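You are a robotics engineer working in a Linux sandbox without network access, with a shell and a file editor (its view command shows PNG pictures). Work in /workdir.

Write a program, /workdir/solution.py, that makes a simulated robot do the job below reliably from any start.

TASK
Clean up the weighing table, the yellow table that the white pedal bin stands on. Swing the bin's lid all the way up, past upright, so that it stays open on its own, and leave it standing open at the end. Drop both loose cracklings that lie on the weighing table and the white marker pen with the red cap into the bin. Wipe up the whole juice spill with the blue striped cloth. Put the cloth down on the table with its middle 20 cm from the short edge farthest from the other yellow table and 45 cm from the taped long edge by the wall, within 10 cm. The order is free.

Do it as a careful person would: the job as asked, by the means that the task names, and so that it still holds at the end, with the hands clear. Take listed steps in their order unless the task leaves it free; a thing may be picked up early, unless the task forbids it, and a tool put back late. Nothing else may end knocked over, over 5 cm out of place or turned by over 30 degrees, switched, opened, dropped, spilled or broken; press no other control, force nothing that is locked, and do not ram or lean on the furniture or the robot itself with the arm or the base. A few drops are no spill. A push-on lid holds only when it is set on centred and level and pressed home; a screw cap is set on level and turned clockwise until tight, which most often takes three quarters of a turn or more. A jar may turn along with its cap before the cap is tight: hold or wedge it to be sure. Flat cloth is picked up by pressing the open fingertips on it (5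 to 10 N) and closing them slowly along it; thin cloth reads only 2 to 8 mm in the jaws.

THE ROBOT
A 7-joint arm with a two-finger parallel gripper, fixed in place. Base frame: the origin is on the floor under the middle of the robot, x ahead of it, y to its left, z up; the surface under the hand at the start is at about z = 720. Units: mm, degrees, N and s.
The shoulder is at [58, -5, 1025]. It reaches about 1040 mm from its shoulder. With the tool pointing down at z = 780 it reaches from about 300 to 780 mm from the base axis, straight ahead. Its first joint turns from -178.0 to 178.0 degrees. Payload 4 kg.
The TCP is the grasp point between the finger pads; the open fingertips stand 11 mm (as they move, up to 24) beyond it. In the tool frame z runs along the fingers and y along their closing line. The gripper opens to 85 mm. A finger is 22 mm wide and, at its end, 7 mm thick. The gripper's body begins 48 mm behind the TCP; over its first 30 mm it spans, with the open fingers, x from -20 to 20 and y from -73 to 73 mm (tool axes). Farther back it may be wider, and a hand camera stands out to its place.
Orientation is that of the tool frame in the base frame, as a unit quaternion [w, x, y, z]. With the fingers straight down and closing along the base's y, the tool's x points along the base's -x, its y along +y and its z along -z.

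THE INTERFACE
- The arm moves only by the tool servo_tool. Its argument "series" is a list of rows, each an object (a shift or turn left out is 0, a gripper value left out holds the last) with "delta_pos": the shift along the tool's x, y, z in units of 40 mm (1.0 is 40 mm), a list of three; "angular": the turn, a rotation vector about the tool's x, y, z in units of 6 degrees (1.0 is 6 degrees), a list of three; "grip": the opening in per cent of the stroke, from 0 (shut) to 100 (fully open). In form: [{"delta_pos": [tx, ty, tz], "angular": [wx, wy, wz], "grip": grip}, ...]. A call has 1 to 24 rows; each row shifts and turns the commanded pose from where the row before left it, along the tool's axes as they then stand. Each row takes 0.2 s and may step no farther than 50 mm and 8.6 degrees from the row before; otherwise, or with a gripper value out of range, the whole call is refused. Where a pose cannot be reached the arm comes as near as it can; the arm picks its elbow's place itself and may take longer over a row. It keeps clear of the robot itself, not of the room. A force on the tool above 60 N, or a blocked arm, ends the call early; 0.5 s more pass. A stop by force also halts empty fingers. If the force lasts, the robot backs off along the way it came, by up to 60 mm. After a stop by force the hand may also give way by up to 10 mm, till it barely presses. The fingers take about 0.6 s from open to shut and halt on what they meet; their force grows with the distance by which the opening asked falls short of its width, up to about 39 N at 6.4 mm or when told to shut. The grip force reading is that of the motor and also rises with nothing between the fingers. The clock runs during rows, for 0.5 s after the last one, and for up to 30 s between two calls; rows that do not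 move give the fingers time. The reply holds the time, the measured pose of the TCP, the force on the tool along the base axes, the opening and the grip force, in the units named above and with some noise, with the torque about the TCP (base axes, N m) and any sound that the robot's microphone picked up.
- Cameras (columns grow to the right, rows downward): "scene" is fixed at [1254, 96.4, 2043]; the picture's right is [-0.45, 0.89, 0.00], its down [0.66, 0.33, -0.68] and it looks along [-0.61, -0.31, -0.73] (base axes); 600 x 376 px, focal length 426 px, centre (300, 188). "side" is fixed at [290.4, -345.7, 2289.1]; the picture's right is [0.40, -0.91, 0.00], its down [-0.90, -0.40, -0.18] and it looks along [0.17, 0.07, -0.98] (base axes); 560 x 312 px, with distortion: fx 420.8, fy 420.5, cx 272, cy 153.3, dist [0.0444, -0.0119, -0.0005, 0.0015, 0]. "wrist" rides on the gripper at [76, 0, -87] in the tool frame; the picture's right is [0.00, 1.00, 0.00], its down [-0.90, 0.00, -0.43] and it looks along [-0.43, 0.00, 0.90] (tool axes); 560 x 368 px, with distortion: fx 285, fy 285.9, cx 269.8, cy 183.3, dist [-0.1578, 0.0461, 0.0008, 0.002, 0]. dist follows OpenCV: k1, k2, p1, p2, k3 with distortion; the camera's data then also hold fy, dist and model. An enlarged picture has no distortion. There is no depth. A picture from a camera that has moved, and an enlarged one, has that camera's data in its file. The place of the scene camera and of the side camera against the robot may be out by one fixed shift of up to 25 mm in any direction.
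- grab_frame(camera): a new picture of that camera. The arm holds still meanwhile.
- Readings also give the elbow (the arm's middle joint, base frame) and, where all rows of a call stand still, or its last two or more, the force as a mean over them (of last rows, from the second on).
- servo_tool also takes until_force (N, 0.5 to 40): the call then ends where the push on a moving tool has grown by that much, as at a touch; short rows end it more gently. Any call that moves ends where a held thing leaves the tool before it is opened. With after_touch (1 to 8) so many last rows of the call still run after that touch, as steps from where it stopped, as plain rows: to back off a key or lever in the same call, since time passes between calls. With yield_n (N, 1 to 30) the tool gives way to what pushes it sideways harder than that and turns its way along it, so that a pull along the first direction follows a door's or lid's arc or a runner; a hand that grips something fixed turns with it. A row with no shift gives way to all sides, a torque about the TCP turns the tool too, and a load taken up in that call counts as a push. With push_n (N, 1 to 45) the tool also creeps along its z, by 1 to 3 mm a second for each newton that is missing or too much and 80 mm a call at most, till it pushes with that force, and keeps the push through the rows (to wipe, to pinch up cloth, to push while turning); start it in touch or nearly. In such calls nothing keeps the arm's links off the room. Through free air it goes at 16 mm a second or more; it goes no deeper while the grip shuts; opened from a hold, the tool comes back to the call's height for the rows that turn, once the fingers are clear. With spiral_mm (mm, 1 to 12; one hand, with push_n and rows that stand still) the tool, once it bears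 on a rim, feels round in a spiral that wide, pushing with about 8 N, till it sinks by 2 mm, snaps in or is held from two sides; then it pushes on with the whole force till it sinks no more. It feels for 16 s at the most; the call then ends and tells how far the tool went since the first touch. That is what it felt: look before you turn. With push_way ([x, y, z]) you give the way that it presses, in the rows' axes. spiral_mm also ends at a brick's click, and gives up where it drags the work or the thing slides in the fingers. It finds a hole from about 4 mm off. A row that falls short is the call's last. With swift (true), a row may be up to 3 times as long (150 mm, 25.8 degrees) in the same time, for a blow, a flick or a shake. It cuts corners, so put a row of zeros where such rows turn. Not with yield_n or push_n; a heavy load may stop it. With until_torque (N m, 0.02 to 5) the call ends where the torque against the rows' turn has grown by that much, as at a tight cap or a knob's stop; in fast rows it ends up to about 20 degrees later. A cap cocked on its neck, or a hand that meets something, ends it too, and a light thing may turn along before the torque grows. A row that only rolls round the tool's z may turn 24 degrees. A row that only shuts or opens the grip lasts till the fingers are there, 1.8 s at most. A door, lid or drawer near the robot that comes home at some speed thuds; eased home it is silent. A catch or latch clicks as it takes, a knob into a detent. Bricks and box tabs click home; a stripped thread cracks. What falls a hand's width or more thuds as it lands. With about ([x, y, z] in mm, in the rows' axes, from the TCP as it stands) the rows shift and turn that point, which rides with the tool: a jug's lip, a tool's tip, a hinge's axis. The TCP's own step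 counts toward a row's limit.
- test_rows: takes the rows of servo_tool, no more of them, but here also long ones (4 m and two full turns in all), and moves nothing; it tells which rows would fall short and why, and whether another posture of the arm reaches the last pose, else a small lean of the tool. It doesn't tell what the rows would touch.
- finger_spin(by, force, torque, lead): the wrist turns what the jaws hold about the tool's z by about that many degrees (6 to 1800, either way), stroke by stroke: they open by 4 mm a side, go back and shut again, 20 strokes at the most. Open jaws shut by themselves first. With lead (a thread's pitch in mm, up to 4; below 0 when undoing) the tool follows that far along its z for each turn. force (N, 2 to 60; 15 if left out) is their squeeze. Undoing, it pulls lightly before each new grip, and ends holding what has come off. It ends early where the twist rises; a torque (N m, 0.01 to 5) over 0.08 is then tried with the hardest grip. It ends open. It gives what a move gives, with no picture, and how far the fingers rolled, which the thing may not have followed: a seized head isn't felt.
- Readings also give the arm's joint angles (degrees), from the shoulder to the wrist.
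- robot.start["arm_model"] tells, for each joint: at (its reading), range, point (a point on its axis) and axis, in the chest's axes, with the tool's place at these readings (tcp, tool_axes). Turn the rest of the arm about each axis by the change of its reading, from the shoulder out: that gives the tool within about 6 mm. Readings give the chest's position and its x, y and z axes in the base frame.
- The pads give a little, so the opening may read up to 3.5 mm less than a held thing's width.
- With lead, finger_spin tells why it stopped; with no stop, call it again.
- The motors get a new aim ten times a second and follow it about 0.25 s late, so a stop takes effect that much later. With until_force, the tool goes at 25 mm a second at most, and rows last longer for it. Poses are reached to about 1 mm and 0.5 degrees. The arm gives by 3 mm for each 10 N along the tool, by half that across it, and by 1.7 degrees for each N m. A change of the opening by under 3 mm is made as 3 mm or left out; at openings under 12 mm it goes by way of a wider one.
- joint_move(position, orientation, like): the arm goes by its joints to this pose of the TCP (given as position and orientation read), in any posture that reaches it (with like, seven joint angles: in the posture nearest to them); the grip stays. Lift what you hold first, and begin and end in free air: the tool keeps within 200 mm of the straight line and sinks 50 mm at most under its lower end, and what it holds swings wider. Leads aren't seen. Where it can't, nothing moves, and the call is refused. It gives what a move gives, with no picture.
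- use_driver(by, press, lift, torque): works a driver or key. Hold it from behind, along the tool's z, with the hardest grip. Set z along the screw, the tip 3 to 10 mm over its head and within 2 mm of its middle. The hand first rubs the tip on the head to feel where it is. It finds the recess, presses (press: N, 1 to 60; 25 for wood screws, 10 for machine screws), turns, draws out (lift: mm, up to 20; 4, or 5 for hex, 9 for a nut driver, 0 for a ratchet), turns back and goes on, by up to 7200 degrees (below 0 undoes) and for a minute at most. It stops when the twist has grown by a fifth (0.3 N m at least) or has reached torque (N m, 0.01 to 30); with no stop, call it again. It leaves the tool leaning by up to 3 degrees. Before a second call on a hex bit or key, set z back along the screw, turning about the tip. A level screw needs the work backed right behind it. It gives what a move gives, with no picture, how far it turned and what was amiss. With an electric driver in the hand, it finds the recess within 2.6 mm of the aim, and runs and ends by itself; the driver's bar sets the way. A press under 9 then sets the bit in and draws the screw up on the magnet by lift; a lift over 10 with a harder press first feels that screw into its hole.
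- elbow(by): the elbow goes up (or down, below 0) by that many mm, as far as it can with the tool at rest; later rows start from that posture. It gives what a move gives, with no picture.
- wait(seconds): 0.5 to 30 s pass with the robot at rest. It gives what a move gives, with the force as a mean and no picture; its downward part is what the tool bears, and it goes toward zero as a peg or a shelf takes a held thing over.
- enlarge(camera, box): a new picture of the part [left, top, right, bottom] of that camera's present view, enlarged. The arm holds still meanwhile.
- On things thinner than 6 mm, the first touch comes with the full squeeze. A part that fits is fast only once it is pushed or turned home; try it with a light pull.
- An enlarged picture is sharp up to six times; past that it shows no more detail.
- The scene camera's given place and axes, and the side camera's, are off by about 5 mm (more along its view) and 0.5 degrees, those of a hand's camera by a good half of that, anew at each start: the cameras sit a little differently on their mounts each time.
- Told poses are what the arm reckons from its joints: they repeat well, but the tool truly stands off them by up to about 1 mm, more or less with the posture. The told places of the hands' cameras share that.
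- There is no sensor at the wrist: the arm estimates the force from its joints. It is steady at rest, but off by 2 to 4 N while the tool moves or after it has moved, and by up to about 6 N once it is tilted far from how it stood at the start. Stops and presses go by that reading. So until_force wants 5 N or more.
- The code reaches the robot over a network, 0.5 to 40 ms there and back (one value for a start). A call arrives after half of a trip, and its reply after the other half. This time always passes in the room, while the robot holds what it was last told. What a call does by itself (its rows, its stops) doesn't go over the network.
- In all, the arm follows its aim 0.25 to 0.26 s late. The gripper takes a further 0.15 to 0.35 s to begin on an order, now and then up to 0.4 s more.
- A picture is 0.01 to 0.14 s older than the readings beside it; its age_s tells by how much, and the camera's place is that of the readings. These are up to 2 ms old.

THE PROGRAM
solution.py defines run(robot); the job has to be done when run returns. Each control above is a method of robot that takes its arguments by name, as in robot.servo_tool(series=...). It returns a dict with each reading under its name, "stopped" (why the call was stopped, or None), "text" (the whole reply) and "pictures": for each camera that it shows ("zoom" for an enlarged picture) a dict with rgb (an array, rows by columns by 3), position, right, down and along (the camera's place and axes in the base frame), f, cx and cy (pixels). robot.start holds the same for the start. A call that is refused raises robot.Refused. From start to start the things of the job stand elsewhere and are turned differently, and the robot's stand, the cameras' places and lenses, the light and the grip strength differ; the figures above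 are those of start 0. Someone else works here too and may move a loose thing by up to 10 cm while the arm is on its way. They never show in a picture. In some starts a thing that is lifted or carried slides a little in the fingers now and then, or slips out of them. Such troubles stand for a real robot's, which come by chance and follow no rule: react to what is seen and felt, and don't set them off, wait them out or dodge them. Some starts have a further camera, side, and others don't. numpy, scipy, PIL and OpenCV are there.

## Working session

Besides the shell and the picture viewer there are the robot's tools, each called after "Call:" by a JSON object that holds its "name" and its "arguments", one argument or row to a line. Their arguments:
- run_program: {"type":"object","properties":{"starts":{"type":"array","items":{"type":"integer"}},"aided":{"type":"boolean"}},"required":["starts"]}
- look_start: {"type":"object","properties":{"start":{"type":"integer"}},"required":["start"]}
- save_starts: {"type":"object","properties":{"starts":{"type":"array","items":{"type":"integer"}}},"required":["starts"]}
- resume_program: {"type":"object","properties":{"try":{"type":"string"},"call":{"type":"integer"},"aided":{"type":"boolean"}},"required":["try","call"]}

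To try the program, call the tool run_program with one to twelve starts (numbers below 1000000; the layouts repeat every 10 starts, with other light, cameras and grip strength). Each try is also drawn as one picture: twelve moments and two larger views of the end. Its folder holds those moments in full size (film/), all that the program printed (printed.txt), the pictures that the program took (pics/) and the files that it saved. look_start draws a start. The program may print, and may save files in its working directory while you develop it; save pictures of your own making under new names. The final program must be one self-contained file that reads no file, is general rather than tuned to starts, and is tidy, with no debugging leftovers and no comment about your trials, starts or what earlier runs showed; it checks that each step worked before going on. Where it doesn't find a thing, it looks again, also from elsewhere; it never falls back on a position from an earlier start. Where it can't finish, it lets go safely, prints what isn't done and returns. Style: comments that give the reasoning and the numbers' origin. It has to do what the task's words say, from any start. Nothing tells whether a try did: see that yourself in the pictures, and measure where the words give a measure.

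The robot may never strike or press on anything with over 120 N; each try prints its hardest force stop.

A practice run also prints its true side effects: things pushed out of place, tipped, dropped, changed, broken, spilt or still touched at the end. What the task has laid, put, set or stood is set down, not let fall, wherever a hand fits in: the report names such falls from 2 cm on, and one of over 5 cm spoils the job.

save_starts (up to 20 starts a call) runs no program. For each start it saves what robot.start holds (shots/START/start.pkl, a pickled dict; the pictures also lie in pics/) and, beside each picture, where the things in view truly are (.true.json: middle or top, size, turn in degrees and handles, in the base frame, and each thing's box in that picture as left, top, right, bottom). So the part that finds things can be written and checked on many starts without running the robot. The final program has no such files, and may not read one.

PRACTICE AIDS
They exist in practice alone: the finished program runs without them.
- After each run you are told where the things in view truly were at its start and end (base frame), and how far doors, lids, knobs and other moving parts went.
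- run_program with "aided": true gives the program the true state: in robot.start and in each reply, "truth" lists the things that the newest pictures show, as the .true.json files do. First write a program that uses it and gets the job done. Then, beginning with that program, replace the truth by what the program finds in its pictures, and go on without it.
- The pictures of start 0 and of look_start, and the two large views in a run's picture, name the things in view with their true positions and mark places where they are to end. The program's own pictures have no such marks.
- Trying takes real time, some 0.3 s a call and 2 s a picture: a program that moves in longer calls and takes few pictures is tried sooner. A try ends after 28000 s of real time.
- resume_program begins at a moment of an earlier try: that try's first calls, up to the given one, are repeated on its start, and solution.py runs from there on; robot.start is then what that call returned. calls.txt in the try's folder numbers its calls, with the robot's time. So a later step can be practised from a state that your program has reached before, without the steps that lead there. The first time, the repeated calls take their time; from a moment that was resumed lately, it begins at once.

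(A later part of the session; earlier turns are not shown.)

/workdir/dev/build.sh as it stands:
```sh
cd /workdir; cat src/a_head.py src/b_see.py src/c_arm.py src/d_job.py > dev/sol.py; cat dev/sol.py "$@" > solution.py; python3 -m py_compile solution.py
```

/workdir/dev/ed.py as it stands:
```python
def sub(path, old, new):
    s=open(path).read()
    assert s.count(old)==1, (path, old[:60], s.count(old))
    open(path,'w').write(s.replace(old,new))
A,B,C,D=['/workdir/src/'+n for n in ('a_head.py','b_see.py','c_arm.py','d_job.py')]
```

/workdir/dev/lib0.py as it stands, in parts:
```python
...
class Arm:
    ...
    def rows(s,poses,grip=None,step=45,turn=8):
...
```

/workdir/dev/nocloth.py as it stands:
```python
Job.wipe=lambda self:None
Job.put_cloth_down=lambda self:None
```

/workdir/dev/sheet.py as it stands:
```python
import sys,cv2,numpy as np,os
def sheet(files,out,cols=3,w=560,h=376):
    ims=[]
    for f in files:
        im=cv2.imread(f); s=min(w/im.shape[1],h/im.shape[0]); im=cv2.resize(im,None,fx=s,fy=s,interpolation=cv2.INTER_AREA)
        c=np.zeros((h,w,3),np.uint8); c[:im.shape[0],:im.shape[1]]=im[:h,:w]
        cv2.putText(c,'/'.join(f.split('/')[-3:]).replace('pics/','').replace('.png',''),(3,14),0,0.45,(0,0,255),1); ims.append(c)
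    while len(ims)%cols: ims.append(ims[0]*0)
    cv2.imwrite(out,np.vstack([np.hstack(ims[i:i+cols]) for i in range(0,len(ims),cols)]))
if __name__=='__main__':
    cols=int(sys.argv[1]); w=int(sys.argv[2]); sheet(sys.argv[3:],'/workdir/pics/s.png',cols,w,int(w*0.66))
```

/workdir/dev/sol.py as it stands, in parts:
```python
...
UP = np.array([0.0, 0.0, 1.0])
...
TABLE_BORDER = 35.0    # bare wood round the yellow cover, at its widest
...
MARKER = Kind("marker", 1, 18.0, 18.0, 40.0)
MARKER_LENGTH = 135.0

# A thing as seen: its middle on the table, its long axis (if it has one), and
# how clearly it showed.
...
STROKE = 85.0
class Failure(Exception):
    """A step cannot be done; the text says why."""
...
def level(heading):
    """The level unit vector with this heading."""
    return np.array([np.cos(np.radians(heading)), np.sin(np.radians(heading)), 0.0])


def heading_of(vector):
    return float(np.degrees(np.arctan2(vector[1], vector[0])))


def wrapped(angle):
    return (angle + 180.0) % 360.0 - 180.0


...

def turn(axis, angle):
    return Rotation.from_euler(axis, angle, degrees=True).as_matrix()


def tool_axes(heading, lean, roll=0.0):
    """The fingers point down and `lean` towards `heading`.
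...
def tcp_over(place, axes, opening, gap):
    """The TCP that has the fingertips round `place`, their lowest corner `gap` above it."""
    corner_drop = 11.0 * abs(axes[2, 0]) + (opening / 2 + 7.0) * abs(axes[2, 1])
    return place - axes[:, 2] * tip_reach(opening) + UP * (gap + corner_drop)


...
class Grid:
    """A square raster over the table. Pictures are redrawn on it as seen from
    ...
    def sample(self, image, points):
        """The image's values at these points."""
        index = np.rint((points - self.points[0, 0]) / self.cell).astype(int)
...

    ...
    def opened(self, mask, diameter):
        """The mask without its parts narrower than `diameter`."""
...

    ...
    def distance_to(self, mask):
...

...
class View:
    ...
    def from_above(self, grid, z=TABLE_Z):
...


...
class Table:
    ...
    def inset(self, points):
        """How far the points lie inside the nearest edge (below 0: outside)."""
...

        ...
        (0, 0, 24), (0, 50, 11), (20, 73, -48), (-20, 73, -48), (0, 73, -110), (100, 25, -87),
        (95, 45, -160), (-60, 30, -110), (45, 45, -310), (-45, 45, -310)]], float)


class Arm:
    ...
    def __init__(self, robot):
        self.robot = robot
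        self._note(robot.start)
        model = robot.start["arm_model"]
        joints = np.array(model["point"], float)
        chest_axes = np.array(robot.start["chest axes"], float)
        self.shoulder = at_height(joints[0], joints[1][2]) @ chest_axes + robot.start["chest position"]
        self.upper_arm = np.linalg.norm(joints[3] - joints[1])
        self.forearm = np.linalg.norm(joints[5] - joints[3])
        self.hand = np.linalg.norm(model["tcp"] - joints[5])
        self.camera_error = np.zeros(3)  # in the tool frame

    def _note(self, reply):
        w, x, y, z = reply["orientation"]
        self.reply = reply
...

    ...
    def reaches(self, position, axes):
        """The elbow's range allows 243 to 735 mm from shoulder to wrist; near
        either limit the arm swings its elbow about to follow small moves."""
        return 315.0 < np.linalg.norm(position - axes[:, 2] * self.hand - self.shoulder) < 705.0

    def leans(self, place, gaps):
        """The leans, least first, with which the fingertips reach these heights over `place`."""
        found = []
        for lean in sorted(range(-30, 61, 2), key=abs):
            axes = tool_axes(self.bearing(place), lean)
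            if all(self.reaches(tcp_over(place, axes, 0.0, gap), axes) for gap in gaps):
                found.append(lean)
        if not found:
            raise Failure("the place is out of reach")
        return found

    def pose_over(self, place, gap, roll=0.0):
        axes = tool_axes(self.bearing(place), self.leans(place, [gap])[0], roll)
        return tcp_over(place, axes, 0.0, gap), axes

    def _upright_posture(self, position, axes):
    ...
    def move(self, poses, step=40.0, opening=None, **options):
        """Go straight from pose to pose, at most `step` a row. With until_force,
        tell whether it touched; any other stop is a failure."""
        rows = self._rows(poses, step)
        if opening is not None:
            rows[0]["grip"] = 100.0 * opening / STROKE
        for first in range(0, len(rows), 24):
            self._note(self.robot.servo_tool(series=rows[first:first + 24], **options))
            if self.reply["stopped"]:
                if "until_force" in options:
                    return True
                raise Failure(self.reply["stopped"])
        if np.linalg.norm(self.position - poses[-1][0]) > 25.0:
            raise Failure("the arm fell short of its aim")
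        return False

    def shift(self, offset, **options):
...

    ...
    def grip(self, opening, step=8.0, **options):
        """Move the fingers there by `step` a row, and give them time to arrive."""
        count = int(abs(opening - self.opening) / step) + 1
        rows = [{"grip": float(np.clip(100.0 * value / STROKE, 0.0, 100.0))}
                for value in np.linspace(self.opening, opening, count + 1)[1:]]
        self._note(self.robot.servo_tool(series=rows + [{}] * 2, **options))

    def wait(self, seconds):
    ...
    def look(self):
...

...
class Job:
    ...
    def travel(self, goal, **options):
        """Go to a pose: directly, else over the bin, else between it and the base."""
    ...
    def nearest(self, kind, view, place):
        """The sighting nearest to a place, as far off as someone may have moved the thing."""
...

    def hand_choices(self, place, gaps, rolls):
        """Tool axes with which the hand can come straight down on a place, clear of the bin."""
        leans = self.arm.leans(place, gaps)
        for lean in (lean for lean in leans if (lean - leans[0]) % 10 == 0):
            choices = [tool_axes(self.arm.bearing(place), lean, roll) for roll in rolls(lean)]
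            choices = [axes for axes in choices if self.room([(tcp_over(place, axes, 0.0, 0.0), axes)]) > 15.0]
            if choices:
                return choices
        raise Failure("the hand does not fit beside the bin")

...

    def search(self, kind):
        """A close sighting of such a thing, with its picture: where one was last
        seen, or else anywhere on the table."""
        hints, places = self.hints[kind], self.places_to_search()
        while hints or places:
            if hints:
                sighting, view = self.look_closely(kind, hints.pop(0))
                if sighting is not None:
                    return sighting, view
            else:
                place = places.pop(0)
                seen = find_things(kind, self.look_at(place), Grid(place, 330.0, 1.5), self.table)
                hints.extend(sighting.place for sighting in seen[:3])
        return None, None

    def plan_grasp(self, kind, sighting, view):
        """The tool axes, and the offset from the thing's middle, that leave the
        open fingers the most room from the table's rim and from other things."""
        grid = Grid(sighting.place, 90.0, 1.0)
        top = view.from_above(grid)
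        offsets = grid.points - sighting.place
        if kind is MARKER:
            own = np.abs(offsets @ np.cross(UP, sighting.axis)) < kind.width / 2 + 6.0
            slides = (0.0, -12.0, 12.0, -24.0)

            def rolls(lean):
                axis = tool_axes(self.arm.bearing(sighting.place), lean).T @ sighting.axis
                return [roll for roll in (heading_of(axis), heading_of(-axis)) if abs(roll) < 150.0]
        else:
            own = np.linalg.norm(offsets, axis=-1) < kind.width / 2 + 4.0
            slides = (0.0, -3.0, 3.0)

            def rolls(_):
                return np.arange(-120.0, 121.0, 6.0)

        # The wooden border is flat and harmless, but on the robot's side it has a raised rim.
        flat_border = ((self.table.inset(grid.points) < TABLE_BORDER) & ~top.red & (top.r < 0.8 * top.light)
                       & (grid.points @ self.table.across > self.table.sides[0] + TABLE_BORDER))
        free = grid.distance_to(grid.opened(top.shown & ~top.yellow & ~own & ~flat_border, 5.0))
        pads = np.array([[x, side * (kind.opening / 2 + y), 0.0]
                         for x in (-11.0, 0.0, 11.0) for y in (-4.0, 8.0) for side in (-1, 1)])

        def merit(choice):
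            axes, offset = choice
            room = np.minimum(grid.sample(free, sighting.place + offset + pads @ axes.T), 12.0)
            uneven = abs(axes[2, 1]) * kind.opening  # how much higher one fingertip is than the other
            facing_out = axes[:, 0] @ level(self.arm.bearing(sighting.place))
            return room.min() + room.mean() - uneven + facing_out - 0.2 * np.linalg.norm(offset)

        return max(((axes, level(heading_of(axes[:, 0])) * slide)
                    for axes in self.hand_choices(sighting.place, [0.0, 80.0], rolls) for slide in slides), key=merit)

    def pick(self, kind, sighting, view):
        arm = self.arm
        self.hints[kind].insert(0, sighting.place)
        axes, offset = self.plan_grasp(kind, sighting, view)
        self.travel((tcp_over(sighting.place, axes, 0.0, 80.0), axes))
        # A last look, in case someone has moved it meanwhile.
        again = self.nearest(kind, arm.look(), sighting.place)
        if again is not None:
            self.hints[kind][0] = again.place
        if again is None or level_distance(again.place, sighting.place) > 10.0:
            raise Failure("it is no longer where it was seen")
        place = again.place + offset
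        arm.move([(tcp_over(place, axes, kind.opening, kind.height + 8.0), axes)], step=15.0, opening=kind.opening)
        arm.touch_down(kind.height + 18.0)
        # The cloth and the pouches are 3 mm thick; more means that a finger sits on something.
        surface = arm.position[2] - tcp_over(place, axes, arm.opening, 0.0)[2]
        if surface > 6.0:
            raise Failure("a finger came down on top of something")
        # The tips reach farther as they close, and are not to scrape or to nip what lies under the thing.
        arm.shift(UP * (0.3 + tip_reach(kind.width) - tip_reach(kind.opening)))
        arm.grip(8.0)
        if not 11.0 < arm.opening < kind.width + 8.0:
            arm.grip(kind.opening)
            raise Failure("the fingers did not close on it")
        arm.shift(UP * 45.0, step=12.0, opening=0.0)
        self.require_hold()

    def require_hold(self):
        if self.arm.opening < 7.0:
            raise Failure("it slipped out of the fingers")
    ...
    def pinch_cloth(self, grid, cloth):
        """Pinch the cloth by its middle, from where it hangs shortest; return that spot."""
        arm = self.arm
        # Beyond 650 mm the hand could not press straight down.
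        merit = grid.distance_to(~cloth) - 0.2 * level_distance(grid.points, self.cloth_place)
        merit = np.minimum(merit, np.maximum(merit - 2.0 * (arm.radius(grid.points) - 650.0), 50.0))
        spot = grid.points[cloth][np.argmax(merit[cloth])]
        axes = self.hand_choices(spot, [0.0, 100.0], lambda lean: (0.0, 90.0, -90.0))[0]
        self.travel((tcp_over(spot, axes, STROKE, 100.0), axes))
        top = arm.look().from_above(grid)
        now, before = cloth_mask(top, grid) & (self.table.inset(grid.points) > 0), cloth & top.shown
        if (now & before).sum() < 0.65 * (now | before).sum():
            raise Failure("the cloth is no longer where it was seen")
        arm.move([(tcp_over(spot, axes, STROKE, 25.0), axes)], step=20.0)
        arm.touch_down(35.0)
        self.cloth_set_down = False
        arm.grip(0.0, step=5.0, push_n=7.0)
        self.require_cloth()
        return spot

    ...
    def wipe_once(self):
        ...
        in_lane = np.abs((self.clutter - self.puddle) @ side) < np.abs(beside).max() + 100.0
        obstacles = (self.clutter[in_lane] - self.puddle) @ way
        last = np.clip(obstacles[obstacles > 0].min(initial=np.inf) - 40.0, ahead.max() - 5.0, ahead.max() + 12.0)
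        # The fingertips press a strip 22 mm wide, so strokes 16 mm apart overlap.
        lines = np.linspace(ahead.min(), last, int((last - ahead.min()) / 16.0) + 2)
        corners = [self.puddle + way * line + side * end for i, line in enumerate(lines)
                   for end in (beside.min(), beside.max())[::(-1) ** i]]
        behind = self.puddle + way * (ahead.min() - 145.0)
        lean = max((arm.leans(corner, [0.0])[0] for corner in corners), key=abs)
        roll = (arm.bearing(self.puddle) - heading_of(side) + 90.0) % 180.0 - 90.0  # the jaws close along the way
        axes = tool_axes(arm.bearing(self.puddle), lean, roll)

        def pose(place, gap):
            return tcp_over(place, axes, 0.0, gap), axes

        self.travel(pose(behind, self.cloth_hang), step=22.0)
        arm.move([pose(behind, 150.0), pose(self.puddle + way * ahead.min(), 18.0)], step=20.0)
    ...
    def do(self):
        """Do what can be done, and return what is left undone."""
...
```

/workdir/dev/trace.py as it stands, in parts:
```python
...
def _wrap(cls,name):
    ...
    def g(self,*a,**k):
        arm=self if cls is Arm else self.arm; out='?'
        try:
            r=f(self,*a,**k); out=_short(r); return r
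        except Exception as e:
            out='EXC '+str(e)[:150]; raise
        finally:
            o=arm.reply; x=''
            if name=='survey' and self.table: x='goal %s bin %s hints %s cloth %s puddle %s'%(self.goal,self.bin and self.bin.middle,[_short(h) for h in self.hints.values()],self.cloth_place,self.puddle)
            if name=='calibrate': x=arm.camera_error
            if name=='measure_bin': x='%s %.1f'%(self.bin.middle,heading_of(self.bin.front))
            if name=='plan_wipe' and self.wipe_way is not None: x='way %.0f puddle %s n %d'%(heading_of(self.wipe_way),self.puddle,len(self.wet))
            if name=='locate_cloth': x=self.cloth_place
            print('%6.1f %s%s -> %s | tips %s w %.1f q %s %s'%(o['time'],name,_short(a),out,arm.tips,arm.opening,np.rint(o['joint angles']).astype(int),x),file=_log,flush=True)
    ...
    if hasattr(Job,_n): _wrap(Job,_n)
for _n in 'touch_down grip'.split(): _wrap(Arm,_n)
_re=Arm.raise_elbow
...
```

Call:
{"name": "run_program", "arguments": {
  "starts": [39,35],
  "aided": true
}}

```text
start 39: the program ran to its end; ended at 53 s after 32 calls; force stops 0; side effects: bin lid was not taken as far as it goes; picture: runs/012_start39/film.png
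truly, at the start (base frame, mm): pedal bin lid middle [499.0, -469.0, 1083.0], turned to -0.0 degrees (shut 0.0, open 94.0); pork crackling middle [285.0, -117.0, 727.0], turned 162.0 degrees; pedal bin middle [500.0, -470.0, 892.0], turned -135.0 degrees; pork crackling middle [275.0, -186.0, 726.0], turned 142.0 degrees; marker pen middle [340.0, 170.0, 729.0], turned -180.0 degrees; dish cloth middle [599.0, -49.0, 721.0], its own corners [[775.0, -185.0, 721.0], [735.0, 116.0, 721.0], [433.0, 81.0, 721.0], [473.0, -219.0, 721.0]], 100% lying open; weighing table top [630.0, -300.0, 720.0], turned 90.0 degrees
truly, at the end (base frame, mm): pedal bin lid middle [499.0, -469.0, 1083.0], turned to -0.0 degrees (shut 0.0, open 94.0); pork crackling middle [285.0, -117.0, 727.0], turned 162.0 degrees; pedal bin middle [500.0, -470.0, 892.0], turned -135.0 degrees; pork crackling middle [275.0, -186.0, 726.0], turned 142.0 degrees; marker pen middle [340.0, 170.0, 729.0], turned -180.0 degrees; dish cloth middle [599.0, -49.0, 721.0], its own corners [[775.0, -185.0, 721.0], [735.0, 116.0, 721.0], [433.0, 81.0, 721.0], [473.0, -219.0, 721.0]], 100% lying open; weighing table top [630.0, -300.0, 720.0], turned 90.0 degrees; flat pouch middle [381.0, -235.0, 722.0]; pedal middle [394.0, -364.0, 759.0], turned to -0.0 degrees (shut 0.0, open 6.0)
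truly, parts that move: pedal bin lid turns from 0 (shut) to 94 (open) degrees: -0 at the start, -0 to -0 on the way, -0 at the end; pedal turns from 0 (shut) to 6 (open) degrees: -0 at the start, -0 to -0 on the way, -0 at the end
[[-175.0, 175.0], [-126.0, 126.0], [-175.0, 175.0], [2.0, 145.0], [-175.0, 175.0], [-117.0, 117.0], [-175.0, 175.0]] 309.5008077533886 420.81223841518675 314.3531453636181
r 253.4637843953254
315 -10.6 80 [-30.  24.  -2. 129.   1.  37.  -0.] [-0.3  0.2  0.2]
315 -10.6 20 [-28.  35.  -1. 131.   2.  25.  -1.] [ 0.  -0.5 -0.4]
315 -10.6 80 [-29.  24.  -2. 129.   1.  37.  -0.] [0.2 0.2 0.7]
295 -7.2 80 [-29.  22.  -1. 132.   1.  32.  -1.] [0.4 0.4 0.2]
295 -7.2 20 [-28.  34.  -1. 135.   1.  18.  -1.] [-1.4 -0.1 -1.4]
295 -7.2 80 [-28.  22.  -1. 132.   1.  32.  -1.] [ 1. -0.  1.]
280 -4.6 80 [-28.  22.  -1. 135.   1.  29.  -1.] [-0.4  0.5 -0.8]
280 -4.6 20 [-29.  32.  -1. 137.   1.  15.  -0.] [ 0.1 -0.1  0.6]
280 -4.6 80 [-28.  21.  -1. 135.   1.  28.  -1.] [0.3 0.2 0.2]
268 -2.5 80 [-28.  20.  -1. 137.   1.  26.  -1.] [ 0.   0.2 -0.1]
268 -2.5 20 [-28.  32.  -0. 140.   1.  11.  -1.] [-0.8  0.  -0. ]
268 -2.5 80 [-29.  20.  -2. 137.   1.  25.  -0.] [0.4 0.  0.7]
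258 -0.8 80 [-29.  20.  -1. 138.   1.  23.  -1.] [ 0.2 -0.1 -0.6]
258 -0.8 20 [-28.  32.  -0. 142.   1.   8.  -1.] [-0.   0.1 -0.4]
258 -0.8 80 [-29.  19.  -1. 139.   1.  23.  -1.] [0.3 0.1 1.3]
touch [ 285.3 -116.4  721.2] [-1.0, -0.8, 1.0]
ask 38.6 got 39.3 F 0.1 [-0.1, -0.9, -0.2] [ 285.1 -116.3  721.6] 
ask 35.4 got 35.1 F 0.1 [-0.5, -1.4, 0.5] [ 285.1 -116.2  721.2] 
ask 32.2 got 32.0 F 0.0 [-0.5, -0.8, 1.4] [ 285.2 -116.3  721.2] 
ask 29.0 got 27.3 F 0.2 [-0.1, 0.0, 2.2] [ 285.4 -116.3  721. ] 
ask 25.8 got 26.0 F 1.7 [-1.7, -0.7, -0.4] [ 285.3 -116.1  721. ] 
ask 22.6 got 25.2 F 13.1 [-2.2, -0.1, 0.7] [ 285.4 -116.1  721. ] 
ask 19.4 got 24.7 F 25.3 [-2.3, 0.0, 0.3] [ 285.3 -116.1  721. ] 
ask 16.2 got 23.7 F 35.0 [-2.3, 0.0, 0.5] [ 285.2 -116.1  721. ] 
shut got 23.7 F 34.0 False

start 35: the program ran to its end; ended at 54 s after 32 calls; force stops 0; side effects: crackling broken; bin lid was not taken as far as it goes; picture: runs/012_start35/film.png
truly, at the start (base frame, mm): pedal bin lid middle [499.0, -469.0, 1083.0], turned to -0.0 degrees (shut 0.0, open 94.0); pork crackling middle [304.0, 79.0, 727.0], turned 3.0 degrees; pedal bin middle [500.0, -470.0, 892.0], turned -135.0 degrees; pork crackling middle [276.0, -207.0, 726.0], turned -88.0 degrees; marker pen middle [340.0, 170.0, 729.0], turned -180.0 degrees; dish cloth middle [599.0, -49.0, 721.0], its own corners [[775.0, -185.0, 721.0], [735.0, 116.0, 721.0], [433.0, 81.0, 721.0], [473.0, -219.0, 721.0]], 100% lying open; weighing table top [630.0, -300.0, 720.0], turned 90.0 degrees
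truly, at the end (base frame, mm): pedal bin lid middle [499.0, -469.0, 1083.0], turned to -0.0 degrees (shut 0.0, open 94.0); pork crackling middle [306.0, 77.0, 727.0], turned 7.0 degrees; pedal bin middle [500.0, -470.0, 892.0], turned -135.0 degrees; pork crackling middle [276.0, -207.0, 726.0], turned -88.0 degrees; marker pen middle [340.0, 170.0, 729.0], turned -180.0 degrees; dish cloth middle [599.0, -49.0, 721.0], its own corners [[775.0, -185.0, 721.0], [735.0, 116.0, 721.0], [433.0, 81.0, 721.0], [473.0, -219.0, 721.0]], 100% lying open; weighing table top [630.0, -300.0, 720.0], turned 90.0 degrees; flat pouch middle [381.0, -235.0, 722.0]
truly, parts that move: pedal bin lid turns from 0 (shut) to 94 (open) degrees: -0 at the start, -0 to -0 on the way, -0 at the end
[[-175.0, 175.0], [-126.0, 126.0], [-175.0, 175.0], [2.0, 145.0], [-175.0, 175.0], [-117.0, 117.0], [-175.0, 175.0]] 309.50042003202515 420.8023764191453 314.41553714789603
r 256.50109161561085
315 -10.1 80 [ 18.  25.  -0. 129.   0.  37.  -1.] [-0.4  0.1 -1.4]
315 -10.1 20 [ 17.  34.  -0. 132.   0.  24.  -0.] [-0.3  0.3  0.7]
315 -10.1 80 [ 17.  24.  -1. 129.   0.  37.   0.] [ 0.3 -0.   0.2]
295 -6.6 80 [ 17.  22.  -1. 132.   0.  32.  -0.] [ 0.5  0.2 -0.1]
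295 -6.6 20 [ 17.  33.  -0. 135.   1.  19.  -0.] [-0.6  0.2  0.3]
295 -6.6 80 [ 17.  22.  -1. 132.   1.  32.  -0.] [0.8 0.3 0.2]
280 -4.0 80 [ 17.  21.  -1. 135.   1.  28.  -0.] [ 0.  -1.  -1.1]
280 -4.0 20 [ 18.  33.  -0. 138.   1.  14.  -1.] [-1.2  0.2 -0.5]
280 -4.0 80 [ 16.  21.  -1. 135.   0.  28.   0.] [-0.1  0.3  1.5]
268 -2.0 80 [ 17.  20.  -1. 137.   1.  25.  -1.] [ 0.6  0.4 -0.6]
268 -2.0 20 [ 17.  32.  -0. 140.   1.  10.  -1.] [-0.4 -0.8  0.5]
268 -2.0 80 [ 17.  20.  -1. 137.   1.  25.  -1.] [-0.2  0.4  0.4]
258 -0.3 80 [ 17.  20.  -1. 138.   1.  22.  -1.] [ 0.1  0.5 -0.7]
258 -0.3 20 [ 17.  32.  -0. 141.   2.   7.  -1.] [ 0.3 -0.4  0.2]
258 -0.3 80 [ 17.  19.  -1. 139.   1.  22.  -1.] [-0.6  0.2  0.5]
touch [303.2  79.1 721.1] [-0.3, 0.3, 0.4]
ask 38.6 got 38.1 F 0.0 [0.7, -0.2, -0.8] [304.2  79.1 721.4] 
ask 35.4 got 35.1 F 0.3 [1.2, -0.3, -0.2] [304.3  79.3 721.3] 
ask 32.2 got 32.4 F 0.2 [1.3, 0.3, 0.2] [304.3  79.2 721.2] 
ask 29.0 got 29.2 F 0.1 [1.4, 0.2, 0.3] [303.9  79.1 721.2] 
ask 25.8 got 28.4 F 8.0 [1.5, -0.6, 1.5] [304.   78.8 721.2] 
ask 22.6 got 27.3 F 18.1 [1.5, -1.1, 2.8] [303.9  78.7 721.2] 
ask 19.4 got 25.7 F 24.2 [0.8, -1.0, 2.5] [303.9  78.8 721.2] 
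ask 16.2 got 24.8 F 35.0 [1.0, -1.2, 2.5] [303.9  78.7 721.3] 
shut got 24.8 F 34.4 False
```

```bash
cd /workdir && ls runs/011_start36/pics | grep png | tr '\n' ' '; python3 dev/sheet.py 3 520 $(ls runs/011_start36/pics/*wrist.png | tail -14 | head -12)
```

```text
000_scene.png 000_side.png 000_wrist.png 001_scene.png 002_side.png 003_wrist.png 006_wrist.png 008_wrist.png 010_wrist.png 013_wrist.png 015_wrist.png 017_wrist.png 020_wrist.png 023_wrist.png 027_wrist.png 029_wrist.png 032_wrist.png 042_wrist.png 045_wrist.png 047_wrist.png 059_wrist.png 066_wrist.png 068_wrist.png 074_wrist.png 076_wrist.png 088_wrist.png 094_wrist.png 097_wrist.png 106_wrist.png 108_wrist.png 119_wrist.png 126_wrist.png 
```

View /workdir/pics/s.png

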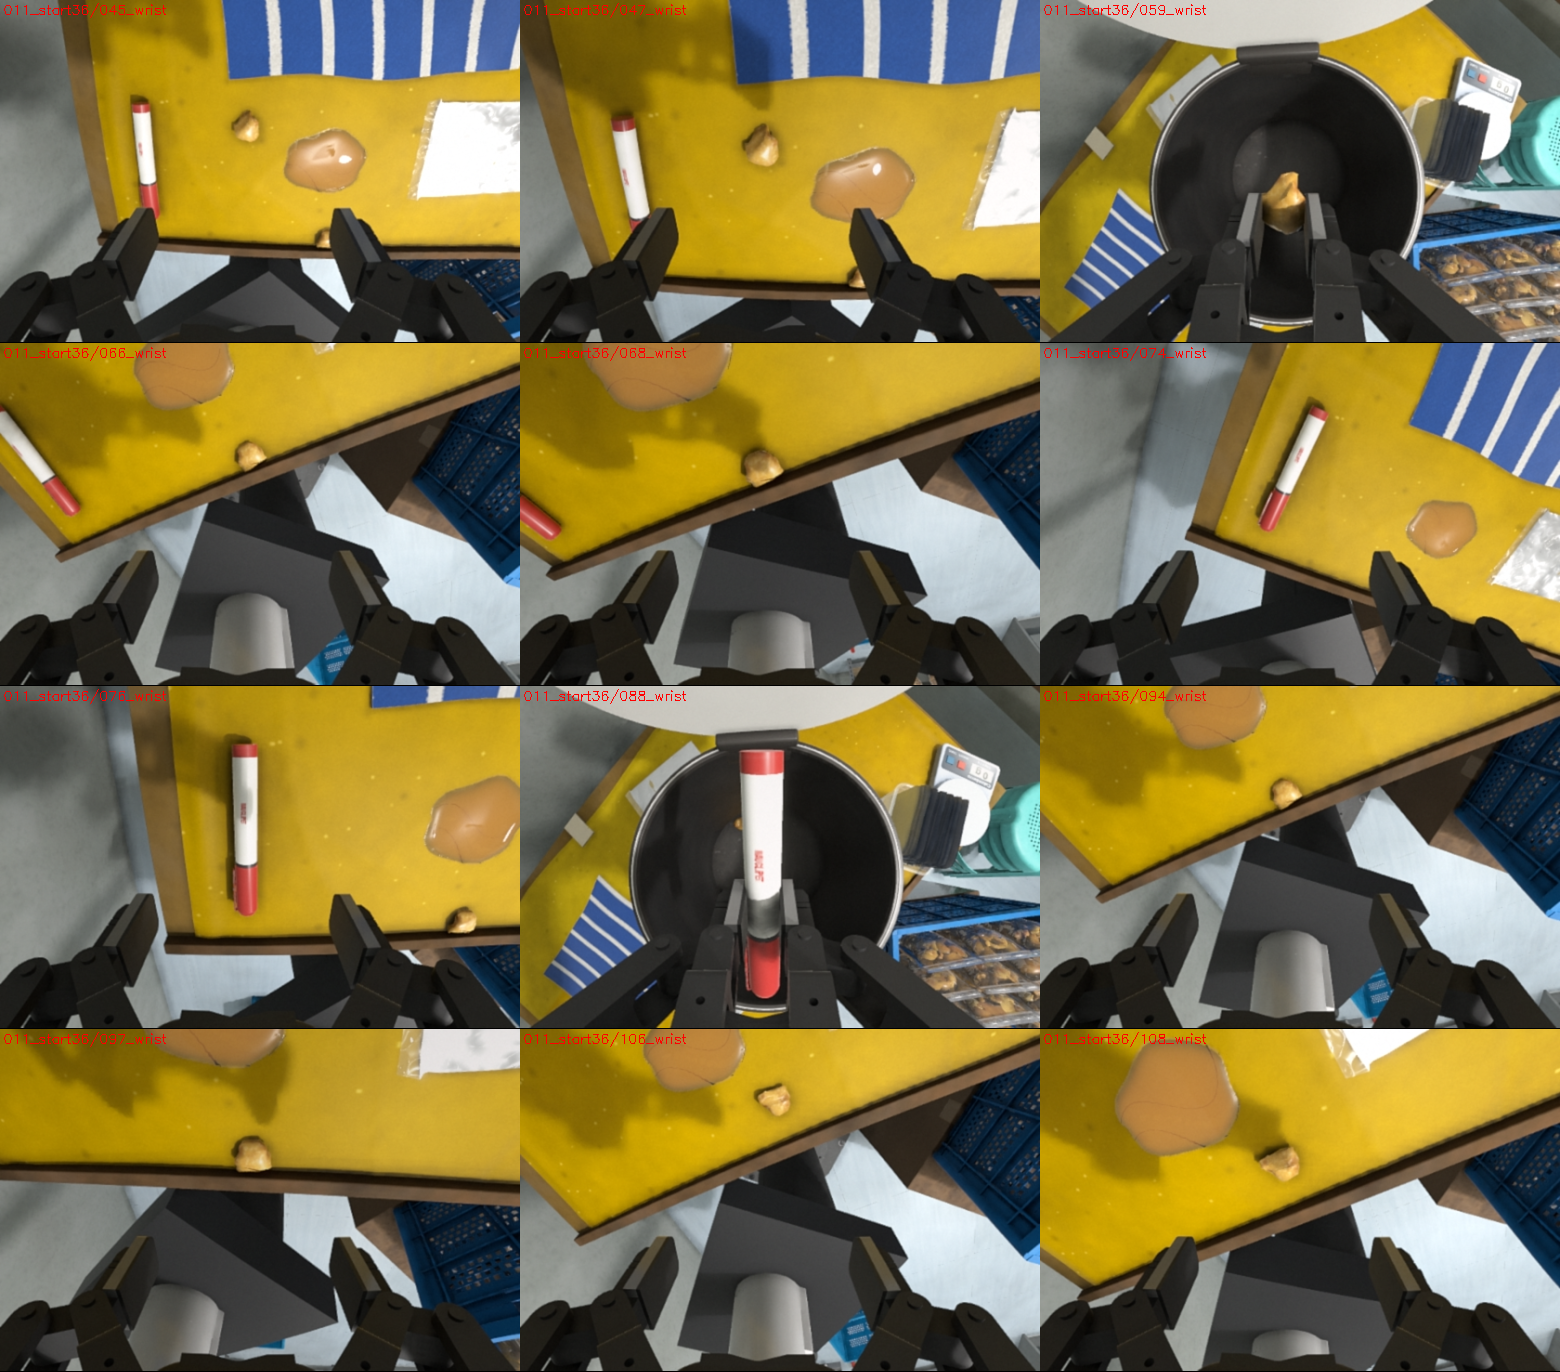

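```bash
cd /workdir && python3 - <<'EOF'
exec(open('dev/ed.py').read())
sub(A,'''def turn(axis, angle):
    return Rotation.from_euler(axis, angle, degrees=True).as_matrix()
''','''def turn(axis, angle):
    return cv2.Rodrigues(np.eye(3)["xyz".index(axis)] * np.radians(angle))[0]
''')
sub(C,'''        """The elbow's range allows 243 to 735 mm from shoulder to wrist; near
        either limit the arm swings its elbow about to follow small moves."""
        return 315.0 < np''','''        """The elbow's range allows 243 to 735 mm from shoulder to wrist; 30 mm are kept in hand."""
        return 273.0 < np''')
sub(C,'''    def leans(self, place, gaps):
        """The leans, least first, with which the fingertips reach these heights over `place`."""
        found = []
        for lean in sorted(range(-30, 61, 2), key=abs):
            axes = tool_axes(self.bearing(place), lean)
            if all(self.reaches(tcp_over(place, axes, 0.0, gap), axes) for gap in gaps):
                found.append(lean)
        if not found:
            raise Failure("the place is out of reach")
        return found

    def pose_over(self, place, gap, roll=0.0):
        axes = tool_axes(self.bearing(place), self.leans(place, [gap])[0], roll)
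        return tcp_over(place, axes, 0.0, gap), axes
''','''    def least_lean(self, place, gap):
        """The least lean with which the fingertips reach this height over `place`."""
        for lean in LEANS:
            axes = tool_axes(self.bearing(place), lean)
            if self.reaches(tcp_over(place, axes, 0.0, gap), axes):
                return lean
        raise Failure("the place is out of reach")

    def pose_over(self, place, gap, roll=0.0):
        axes = tool_axes(self.bearing(place), self.least_lean(place, gap), roll)
        return tcp_over(place, axes, 0.0, gap), axes
''')
sub(C,'''(-45, 45, -310)]], float)
''','''(-45, 45, -310)]], float)
LEANS = sorted(range(-30, 61, 2), key=abs)
''')
sub(C,'''        self.camera_error = np.zeros(3)  # in the tool frame
''','''        self.camera_error = np.zeros(3)  # in the tool frame
        self.asked = self.opening
''')
sub(C,'''            rows[0]["grip"] = 100.0 * opening / STROKE
''','''            rows[0]["grip"], self.asked = 100.0 * opening / STROKE, opening
''')
sub(C,'''        self._note(self.robot.servo_tool(series=rows + [{}] * 2, **options))
''','''        self.asked = opening
        self._note(self.robot.servo_tool(series=rows + [{}] * 2, **options))

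    def squeeze(self):
        """Close until the fingers bear on something; tell whether they do.

        The full grip can crush a crackling. The least step that the gripper
        makes adds some 12 N, so this ends between 8 and 20 N.
        """
        while self.reply["grasp_force"] < 8.0 and self.opening > THINNEST and self.asked > 0.0:
            self.grip(max(self.asked - 3.1, 0.0))
        return self.opening > THINNEST
''')
sub(A,'''MARKER_LENGTH = 135.0
''','''MARKER_LENGTH = 135.0
THINNEST = 7.0  # a crackling held on edge still reads 9 mm or more in the jaws
''')
s=open(D).read()
i=s.index('    def hand_choices'); j=s.index('    def search')
s=s[:i]+'''    def hand_choices(self, place, gaps, headings):
        """Tool axes with which the hand can come straight down on a place, clear of
        the bin, its camera towards one of these headings.

        Where it has to lean, it may do so about its closing line, which keeps the
        fingertips level, or straight from the base, or towards the bin.
        """
        arm, choices = self.arm, []
        bearing = arm.bearing(place)
        for heading in headings:
            if abs(wrapped(heading - bearing)) > 135.0:  # the last joint's range, with a margin
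                continue
            for towards in (heading, bearing, heading_of(self.bin.middle - place)):
                for lean in LEANS:
                    axes = tool_axes(towards, lean, towards - heading)
                    poses = [(tcp_over(place, axes, 0.0, gap), axes) for gap in gaps]
                    if all(arm.reaches(*pose) for pose in poses) and self.room(poses) > 10.0:
                        choices.append(axes)
                        break
        if not choices:
            raise Failure("the hand cannot get at the place")
        return choices

    def upright_hand(self, place, gaps):
        """The most upright of the choices, rolled no more than it has to be."""
        headings = self.arm.bearing(place) + np.array([0.0, 45.0, -45.0, 90.0, -90.0])
        return min(self.hand_choices(place, gaps, headings), key=lambda axes: round(axes[2, 2], 2))

    def look_closely(self, kind, place):
        axes = self.upright_hand(place, [150.0])
        self.travel((tcp_over(place, axes, 0.0, 150.0), axes), opening=STROKE)
        view = self.arm.look()
        return self.nearest(kind, view, place), view

'''+s[j:]
i=s.index('    def plan_grasp'); j=s.index('    def pick')
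s=s[:i]+'''    def plan_grasp(self, kind, sighting, view):
        """The tool axes, and the offset from the thing's middle, that leave the
        open fingers the most room from the table's rim and from other things."""
        grid = Grid(sighting.place, 90.0, 1.0)
        top = view.from_above(grid)
        offsets = grid.points - sighting.place
        if kind is MARKER:
            own = np.abs(offsets @ np.cross(UP, sighting.axis)) < kind.width / 2 + 6.0
            headings, slides = heading_of(sighting.axis) + np.array([0.0, 180.0]), (0.0, -12.0, 12.0, -24.0, 24.0)
        else:
            own = np.linalg.norm(offsets, axis=-1) < kind.width / 2 + 4.0
            headings, slides = heading_of(self.table.across) + np.arange(0.0, 360.0, 6.0), (0.0, -3.5, 3.5)
        # The wooden border is flat and harmless, but on the robot's side it has a raised rim.
        flat_border = ((self.table.inset(grid.points) < TABLE_BORDER) & ~top.red & (top.r < 0.8 * top.light)
                       & (grid.points @ self.table.across > self.table.sides[0] + TABLE_BORDER))
        taken = grid.opened(top.shown & ~top.yellow & ~own & ~flat_border, 5.0)
        free = grid.distance_to(taken) - 2.0 * grid.distance_to(~taken)
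        pads = np.array([[x, side * (kind.opening / 2 + y), 0.0]
                         for x in (-11.0, 0.0, 11.0) for y in (-4.0, 8.0) for side in (-1, 1)])

        def merit(choice):
            axes, offset = choice
            room = np.minimum(grid.sample(free, sighting.place + offset + pads @ axes.T), 12.0)
            # A pad that ends high above the table misses the thing's widest part.
            pad_height = 11.0 * abs(axes[2, 0]) + kind.opening * abs(axes[2, 1])
            facing_out = axes[:, 0] @ level(self.arm.bearing(sighting.place))
            return room.min() + room.mean() - pad_height + facing_out - 0.2 * np.linalg.norm(offset)

        return max(((axes, level(heading_of(axes[:, 0])) * slide) for slide in slides
                    for axes in self.hand_choices(sighting.place, [0.0, 80.0], headings)), key=merit)

'''.replace('''        return max(((axes, level(heading_of(axes[:, 0])) * slide) for slide in slides
                    for axes in self.hand_choices(sighting.place, [0.0, 80.0], headings)), key=merit)''','''        choices = self.hand_choices(sighting.place, [0.0, 80.0], headings)
        return max(((axes, level(heading_of(axes[:, 0])) * slide) for axes in choices for slide in slides), key=merit)''')+s[j:]
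open(D,'w').write(s)
sub(D,'''        arm.grip(8.0)
        if not 11.0 < arm.opening < kind.width + 8.0:
            arm.grip(kind.opening)
            raise Failure("the fingers did not close on it")
        arm.shift(UP * 45.0, step=12.0, opening=0.0)
        self.require_hold()

    def require_hold(self):
        if self.arm.opening < 7.0:''','''        arm.grip(kind.width + 4.0)
        if not arm.squeeze():
            arm.grip(kind.opening)
            raise Failure("the fingers did not close on it")
        arm.shift(UP * 45.0, step=12.0)
        self.require_hold()

    def require_hold(self):
        """A thing that has shifted in the fingers is gripped afresh."""
        if not self.arm.squeeze():''')
sub(D,'''        axes = self.hand_choices(spot, [0.0, 100.0], lambda lean: (0.0, 90.0, -90.0))[0]''','''        axes = self.upright_hand(spot, [0.0, 100.0])''')
sub(D,'''arm.leans(corner, [0.0])[0]''','''arm.least_lean(corner, 0.0)''')
sub('dev/trace.py',"'touch_down grip'","'touch_down squeeze'")
sub('dev/trace.py',"o=arm.reply; x=''","o=arm.reply; x='F %.0f'%o['grasp_force']")
EOF
grep -n "leans(" src/*.py; sh dev/build.sh dev/trace.py dev/nocloth.py
cat > dev/tr.sh <<'EOF'
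# usage: tr.sh RUN pattern
for d in /workdir/runs/$1_start*; do echo "== ${d##*_}"; grep -E "$2" $d/trace.txt | sed 's/; the commanded pose is now the measured one//; s/crackling/cr/; s/  */ /g; s/ -> None//; s/ 720\. //g' | cut -c1-${3:-150}; done
EOF
```

```text
(no output)
```

Call:
{"name": "run_program", "arguments": {
  "starts": [32,33,35,36,37,39]
}}

```text
start 32: the program ran to its end; ended at 246 s after 153 calls; force stops 0; side effects: none; picture: runs/013_start32/film.png
truly, at the start (base frame, mm): pedal bin lid middle [549.0, -469.0, 1083.0], turned to -0.0 degrees (shut 0.0, open 94.0); pork crackling middle [306.0, 132.0, 727.0], turned 3.0 degrees; pedal bin middle [550.0, -470.0, 892.0], turned -135.0 degrees; pork crackling middle [390.0, -109.0, 726.0], turned -170.0 degrees; marker pen middle [390.0, 170.0, 729.0], turned -180.0 degrees; dish cloth middle [649.0, -49.0, 721.0], its own corners [[825.0, -185.0, 721.0], [785.0, 116.0, 721.0], [483.0, 81.0, 721.0], [523.0, -219.0, 721.0]], 100% lying open; weighing table top [680.0, -300.0, 720.0], turned 90.0 degrees
truly, at the end (base frame, mm): pedal bin lid middle [655.0, -575.0, 1194.0], turned to 94.0 degrees (shut 0.0, open 94.0); pork crackling middle [602.0, -545.0, 749.0], turned -100.0 degrees; pedal bin middle [550.0, -470.0, 892.0], turned -135.0 degrees; pork crackling middle [644.0, -419.0, 753.0], turned 58.0 degrees; marker pen middle [555.0, -478.0, 753.0], turned 136.0 degrees; dish cloth middle [649.0, -49.0, 721.0], its own corners [[825.0, -185.0, 721.0], [785.0, 116.0, 721.0], [483.0, 81.0, 721.0], [523.0, -219.0, 721.0]], 100% lying open; weighing table top [680.0, -300.0, 720.0], turned 90.0 degrees
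truly, parts that move: pedal bin lid turns from 0 (shut) to 94 (open) degrees: -0 at the start, -0 to 94 on the way, 94 at the end; pedal turns from 0 (shut) to 6 (open) degrees: -0 at the start, -0 to -0 on the way, -0 at the end; kitchen scale power button slides from 0 (shut) to 2 (open) mm: -0 at the start, -0 to -0 on the way, -0 at the end; kitchen scale tare button slides from 0 (shut) to 2 (open) mm: -0 at the start, -0 to -0 on the way, -0 at the end
crackling: stopped in row 6: the held thing left the tool; the commanded pose is now the measured one
marker: the fingers did not close on it
crackling: stopped in row 4: the held thing left the tool; the commanded pose is now the measured one
crackling: stopped in row 10: the held thing left the tool; the commanded pose is now the measured one
crackling: the hand cannot get at the place
crackling: the hand cannot get at the place
crackling: the hand cannot get at the place
crackling: the hand cannot get at the place
crackling: the hand cannot get at the place
crackling: the hand cannot get at the place
crackling: the hand cannot get at the place
crackling: the hand cannot get at the place
Not done: 1 crackling not in the bin

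start 33: the program ran to its end; ended at 168 s after 96 calls; force stops 0; side effects: none; picture: runs/013_start33/film.png
truly, at the start (base frame, mm): pedal bin lid middle [21.0, -685.0, 1083.0], turned to -0.0 degrees (shut 0.0, open 94.0); pork crackling middle [346.0, -46.0, 727.0], turned -20.0 degrees; pedal bin middle [21.0, -686.0, 892.0], turned -180.0 degrees; pork crackling middle [150.0, -229.0, 726.0], turned 61.0 degrees; marker pen middle [361.0, -120.0, 729.0], turned 135.0 degrees; dish cloth middle [389.0, -458.0, 721.0], its own corners [[417.0, -678.0, 721.0], [602.0, -438.0, 721.0], [364.0, -249.0, 721.0], [180.0, -489.0, 721.0]], 100% lying open; weighing table top [233.0, -658.0, 720.0], turned 45.0 degrees
truly, at the end (base frame, mm): pedal bin lid middle [21.0, -834.0, 1194.0], turned to 94.0 degrees (shut 0.0, open 94.0); pork crackling middle [37.0, -780.0, 750.0], turned -14.0 degrees; pedal bin middle [21.0, -686.0, 892.0], turned 180.0 degrees; pork crackling middle [-25.0, -758.0, 749.0], turned -95.0 degrees; marker pen middle [23.0, -692.0, 753.0], turned 87.0 degrees; dish cloth middle [389.0, -458.0, 721.0], its own corners [[417.0, -678.0, 721.0], [602.0, -438.0, 721.0], [364.0, -249.0, 721.0], [180.0, -489.0, 721.0]], 100% lying open; weighing table top [233.0, -658.0, 720.0], turned 45.0 degrees
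truly, parts that move: pedal bin lid turns from 0 (shut) to 94 (open) degrees: -0 at the start, -0 to 94 on the way, 94 at the end; pedal turns from 0 (shut) to 6 (open) degrees: -0 at the start, -0 to -0 on the way, -0 at the end
Done.

start 35: the program ran to its end; ended at 188 s after 106 calls; force stops 0; side effects: none; picture: runs/013_start35/film.png
truly, at the start (base frame, mm): pedal bin lid middle [499.0, -469.0, 1083.0], turned to -0.0 degrees (shut 0.0, open 94.0); pork crackling middle [304.0, 79.0, 727.0], turned 3.0 degrees; pedal bin middle [500.0, -470.0, 892.0], turned -135.0 degrees; pork crackling middle [276.0, -207.0, 726.0], turned -88.0 degrees; marker pen middle [340.0, 170.0, 729.0], turned -180.0 degrees; dish cloth middle [599.0, -49.0, 721.0], its own corners [[775.0, -185.0, 721.0], [735.0, 116.0, 721.0], [433.0, 81.0, 721.0], [473.0, -219.0, 721.0]], 100% lying open; weighing table top [630.0, -300.0, 720.0], turned 90.0 degrees
truly, at the end (base frame, mm): pedal bin lid middle [605.0, -575.0, 1194.0], turned to 94.0 degrees (shut 0.0, open 94.0); pork crackling middle [495.0, -560.0, 751.0], turned -176.0 degrees; pedal bin middle [500.0, -470.0, 892.0], turned -135.0 degrees; pork crackling middle [574.0, -448.0, 749.0], turned -50.0 degrees; marker pen middle [504.0, -474.0, 753.0], turned 133.0 degrees; dish cloth middle [599.0, -49.0, 721.0], its own corners [[775.0, -185.0, 721.0], [735.0, 116.0, 721.0], [433.0, 81.0, 721.0], [473.0, -219.0, 721.0]], 100% lying open; weighing table top [630.0, -300.0, 720.0], turned 90.0 degrees
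truly, parts that move: pedal bin lid turns from 0 (shut) to 94 (open) degrees: -0 at the start, -0 to 94 on the way, 94 at the end; pedal turns from 0 (shut) to 6 (open) degrees: -0 at the start, -0 to -0 on the way, -0 at the end
crackling: stopped in row 3: the held thing left the tool; the commanded pose is now the measured one
Done.

start 36: the program ran to its end; ended at 165 s after 96 calls; force stops 0; side effects: none; picture: runs/013_start36/film.png
truly, at the start (base frame, mm): pedal bin lid middle [21.0, -685.0, 1083.0], turned to -0.0 degrees (shut 0.0, open 94.0); pork crackling middle [316.0, -232.0, 727.0], turned -167.0 degrees; pedal bin middle [21.0, -686.0, 892.0], turned -180.0 degrees; pork crackling middle [140.0, -211.0, 726.0], turned -53.0 degrees; marker pen middle [361.0, -120.0, 729.0], turned 135.0 degrees; dish cloth middle [389.0, -458.0, 721.0], its own corners [[417.0, -678.0, 721.0], [602.0, -438.0, 721.0], [364.0, -249.0, 721.0], [180.0, -489.0, 721.0]], 100% lying open; weighing table top [233.0, -658.0, 720.0], turned 45.0 degrees
truly, at the end (base frame, mm): pedal bin lid middle [21.0, -834.0, 1194.0], turned to 94.0 degrees (shut 0.0, open 94.0); pork crackling middle [-45.0, -695.0, 749.0], turned 58.0 degrees; pedal bin middle [21.0, -686.0, 892.0], turned 180.0 degrees; pork crackling middle [-34.0, -769.0, 750.0], turned -98.0 degrees; marker pen middle [21.0, -694.0, 753.0], turned 88.0 degrees; dish cloth middle [389.0, -458.0, 721.0], its own corners [[417.0, -678.0, 721.0], [602.0, -438.0, 721.0], [364.0, -249.0, 721.0], [180.0, -489.0, 721.0]], 100% lying open; weighing table top [233.0, -658.0, 720.0], turned 45.0 degrees
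truly, parts that move: pedal bin lid turns from 0 (shut) to 94 (open) degrees: -0 at the start, -0 to 94 on the way, 94 at the end; pedal turns from 0 (shut) to 6 (open) degrees: -0 at the start, -0 to -0 on the way, -0 at the end
Done.

start 37: the program ran to its end; ended at 241 s after 163 calls; force stops 0; side effects: none; picture: runs/013_start37/film.png
truly, at the start (base frame, mm): pedal bin lid middle [499.0, -469.0, 1083.0], turned to -0.0 degrees (shut 0.0, open 94.0); pork crackling middle [353.0, 233.0, 727.0], turned -46.0 degrees; pedal bin middle [500.0, -470.0, 892.0], turned -135.0 degrees; pork crackling middle [275.0, -283.0, 726.0], turned -110.0 degrees; marker pen middle [340.0, 170.0, 729.0], turned -180.0 degrees; dish cloth middle [599.0, -49.0, 721.0], its own corners [[775.0, -185.0, 721.0], [735.0, 116.0, 721.0], [433.0, 81.0, 721.0], [473.0, -219.0, 721.0]], 100% lying open; weighing table top [630.0, -300.0, 720.0], turned 90.0 degrees
truly, at the end (base frame, mm): pedal bin lid middle [605.0, -575.0, 1194.0], turned to 94.0 degrees (shut 0.0, open 94.0); pork crackling middle [398.0, 192.0, 726.0], turned 101.0 degrees; pedal bin middle [500.0, -470.0, 892.0], turned -135.0 degrees; pork crackling middle [497.0, -385.0, 749.0], turned -99.0 degrees; marker pen middle [508.0, -474.0, 753.0], turned 134.0 degrees; dish cloth middle [599.0, -49.0, 721.0], its own corners [[775.0, -185.0, 721.0], [735.0, 116.0, 721.0], [433.0, 81.0, 721.0], [473.0, -219.0, 721.0]], 100% lying open; weighing table top [630.0, -300.0, 720.0], turned 90.0 degrees
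truly, parts that move: pedal bin lid turns from 0 (shut) to 94 (open) degrees: -0 at the start, -0 to 94 on the way, 94 at the end; pedal turns from 0 (shut) to 6 (open) degrees: -0 at the start, -0 to -0 on the way, -0 at the end; kitchen scale power button slides from 0 (shut) to 2 (open) mm: -0 at the start, -0 to -0 on the way, -0 at the end; kitchen scale tare button slides from 0 (shut) to 2 (open) mm: -0 at the start, -0 to -0 on the way, -0 at the end
crackling: stopped in row 5: the held thing left the tool; the commanded pose is now the measured one
crackling: it is no longer where it was seen
crackling: it is no longer where it was seen
crackling: it is no longer where it was seen
crackling: it is no longer where it was seen
crackling: it is no longer where it was seen
crackling: it is no longer where it was seen
crackling: it is no longer where it was seen
crackling: it is no longer where it was seen
crackling: it is no longer where it was seen
crackling: it is no longer where it was seen
crackling: it is no longer where it was seen
Not done: 1 crackling not in the bin

start 39: the program ran to its end; ended at 213 s after 134 calls; force stops 0; side effects: none; picture: runs/013_start39/film.png
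truly, at the start (base frame, mm): pedal bin lid middle [499.0, -469.0, 1083.0], turned to -0.0 degrees (shut 0.0, open 94.0); pork crackling middle [285.0, -117.0, 727.0], turned 162.0 degrees; pedal bin middle [500.0, -470.0, 892.0], turned -135.0 degrees; pork crackling middle [275.0, -186.0, 726.0], turned 142.0 degrees; marker pen middle [340.0, 170.0, 729.0], turned -180.0 degrees; dish cloth middle [599.0, -49.0, 721.0], its own corners [[775.0, -185.0, 721.0], [735.0, 116.0, 721.0], [433.0, 81.0, 721.0], [473.0, -219.0, 721.0]], 100% lying open; weighing table top [630.0, -300.0, 720.0], turned 90.0 degrees
truly, at the end (base frame, mm): pedal bin lid middle [605.0, -575.0, 1194.0], turned to 94.0 degrees (shut 0.0, open 94.0); pork crackling middle [531.0, -387.0, 749.0], turned 161.0 degrees; pedal bin middle [500.0, -470.0, 892.0], turned -135.0 degrees; pork crackling middle [414.0, -426.0, 749.0], turned 73.0 degrees; marker pen middle [508.0, -477.0, 754.0], turned 133.0 degrees; dish cloth middle [599.0, -49.0, 721.0], its own corners [[775.0, -185.0, 721.0], [735.0, 116.0, 721.0], [433.0, 81.0, 721.0], [473.0, -219.0, 721.0]], 100% lying open; weighing table top [630.0, -300.0, 720.0], turned 90.0 degrees
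truly, parts that move: pedal bin lid turns from 0 (shut) to 94 (open) degrees: -0 at the start, -0 to 94 on the way, 94 at the end; pedal turns from 0 (shut) to 6 (open) degrees: -0 at the start, -0 to -0 on the way, -0 at the end
crackling: stopped in row 3: the held thing left the tool; the commanded pose is now the measured one
marker: the fingers did not close on it
crackling: stopped in row 3: the held thing left the tool; the commanded pose is now the measured one
Done.
```

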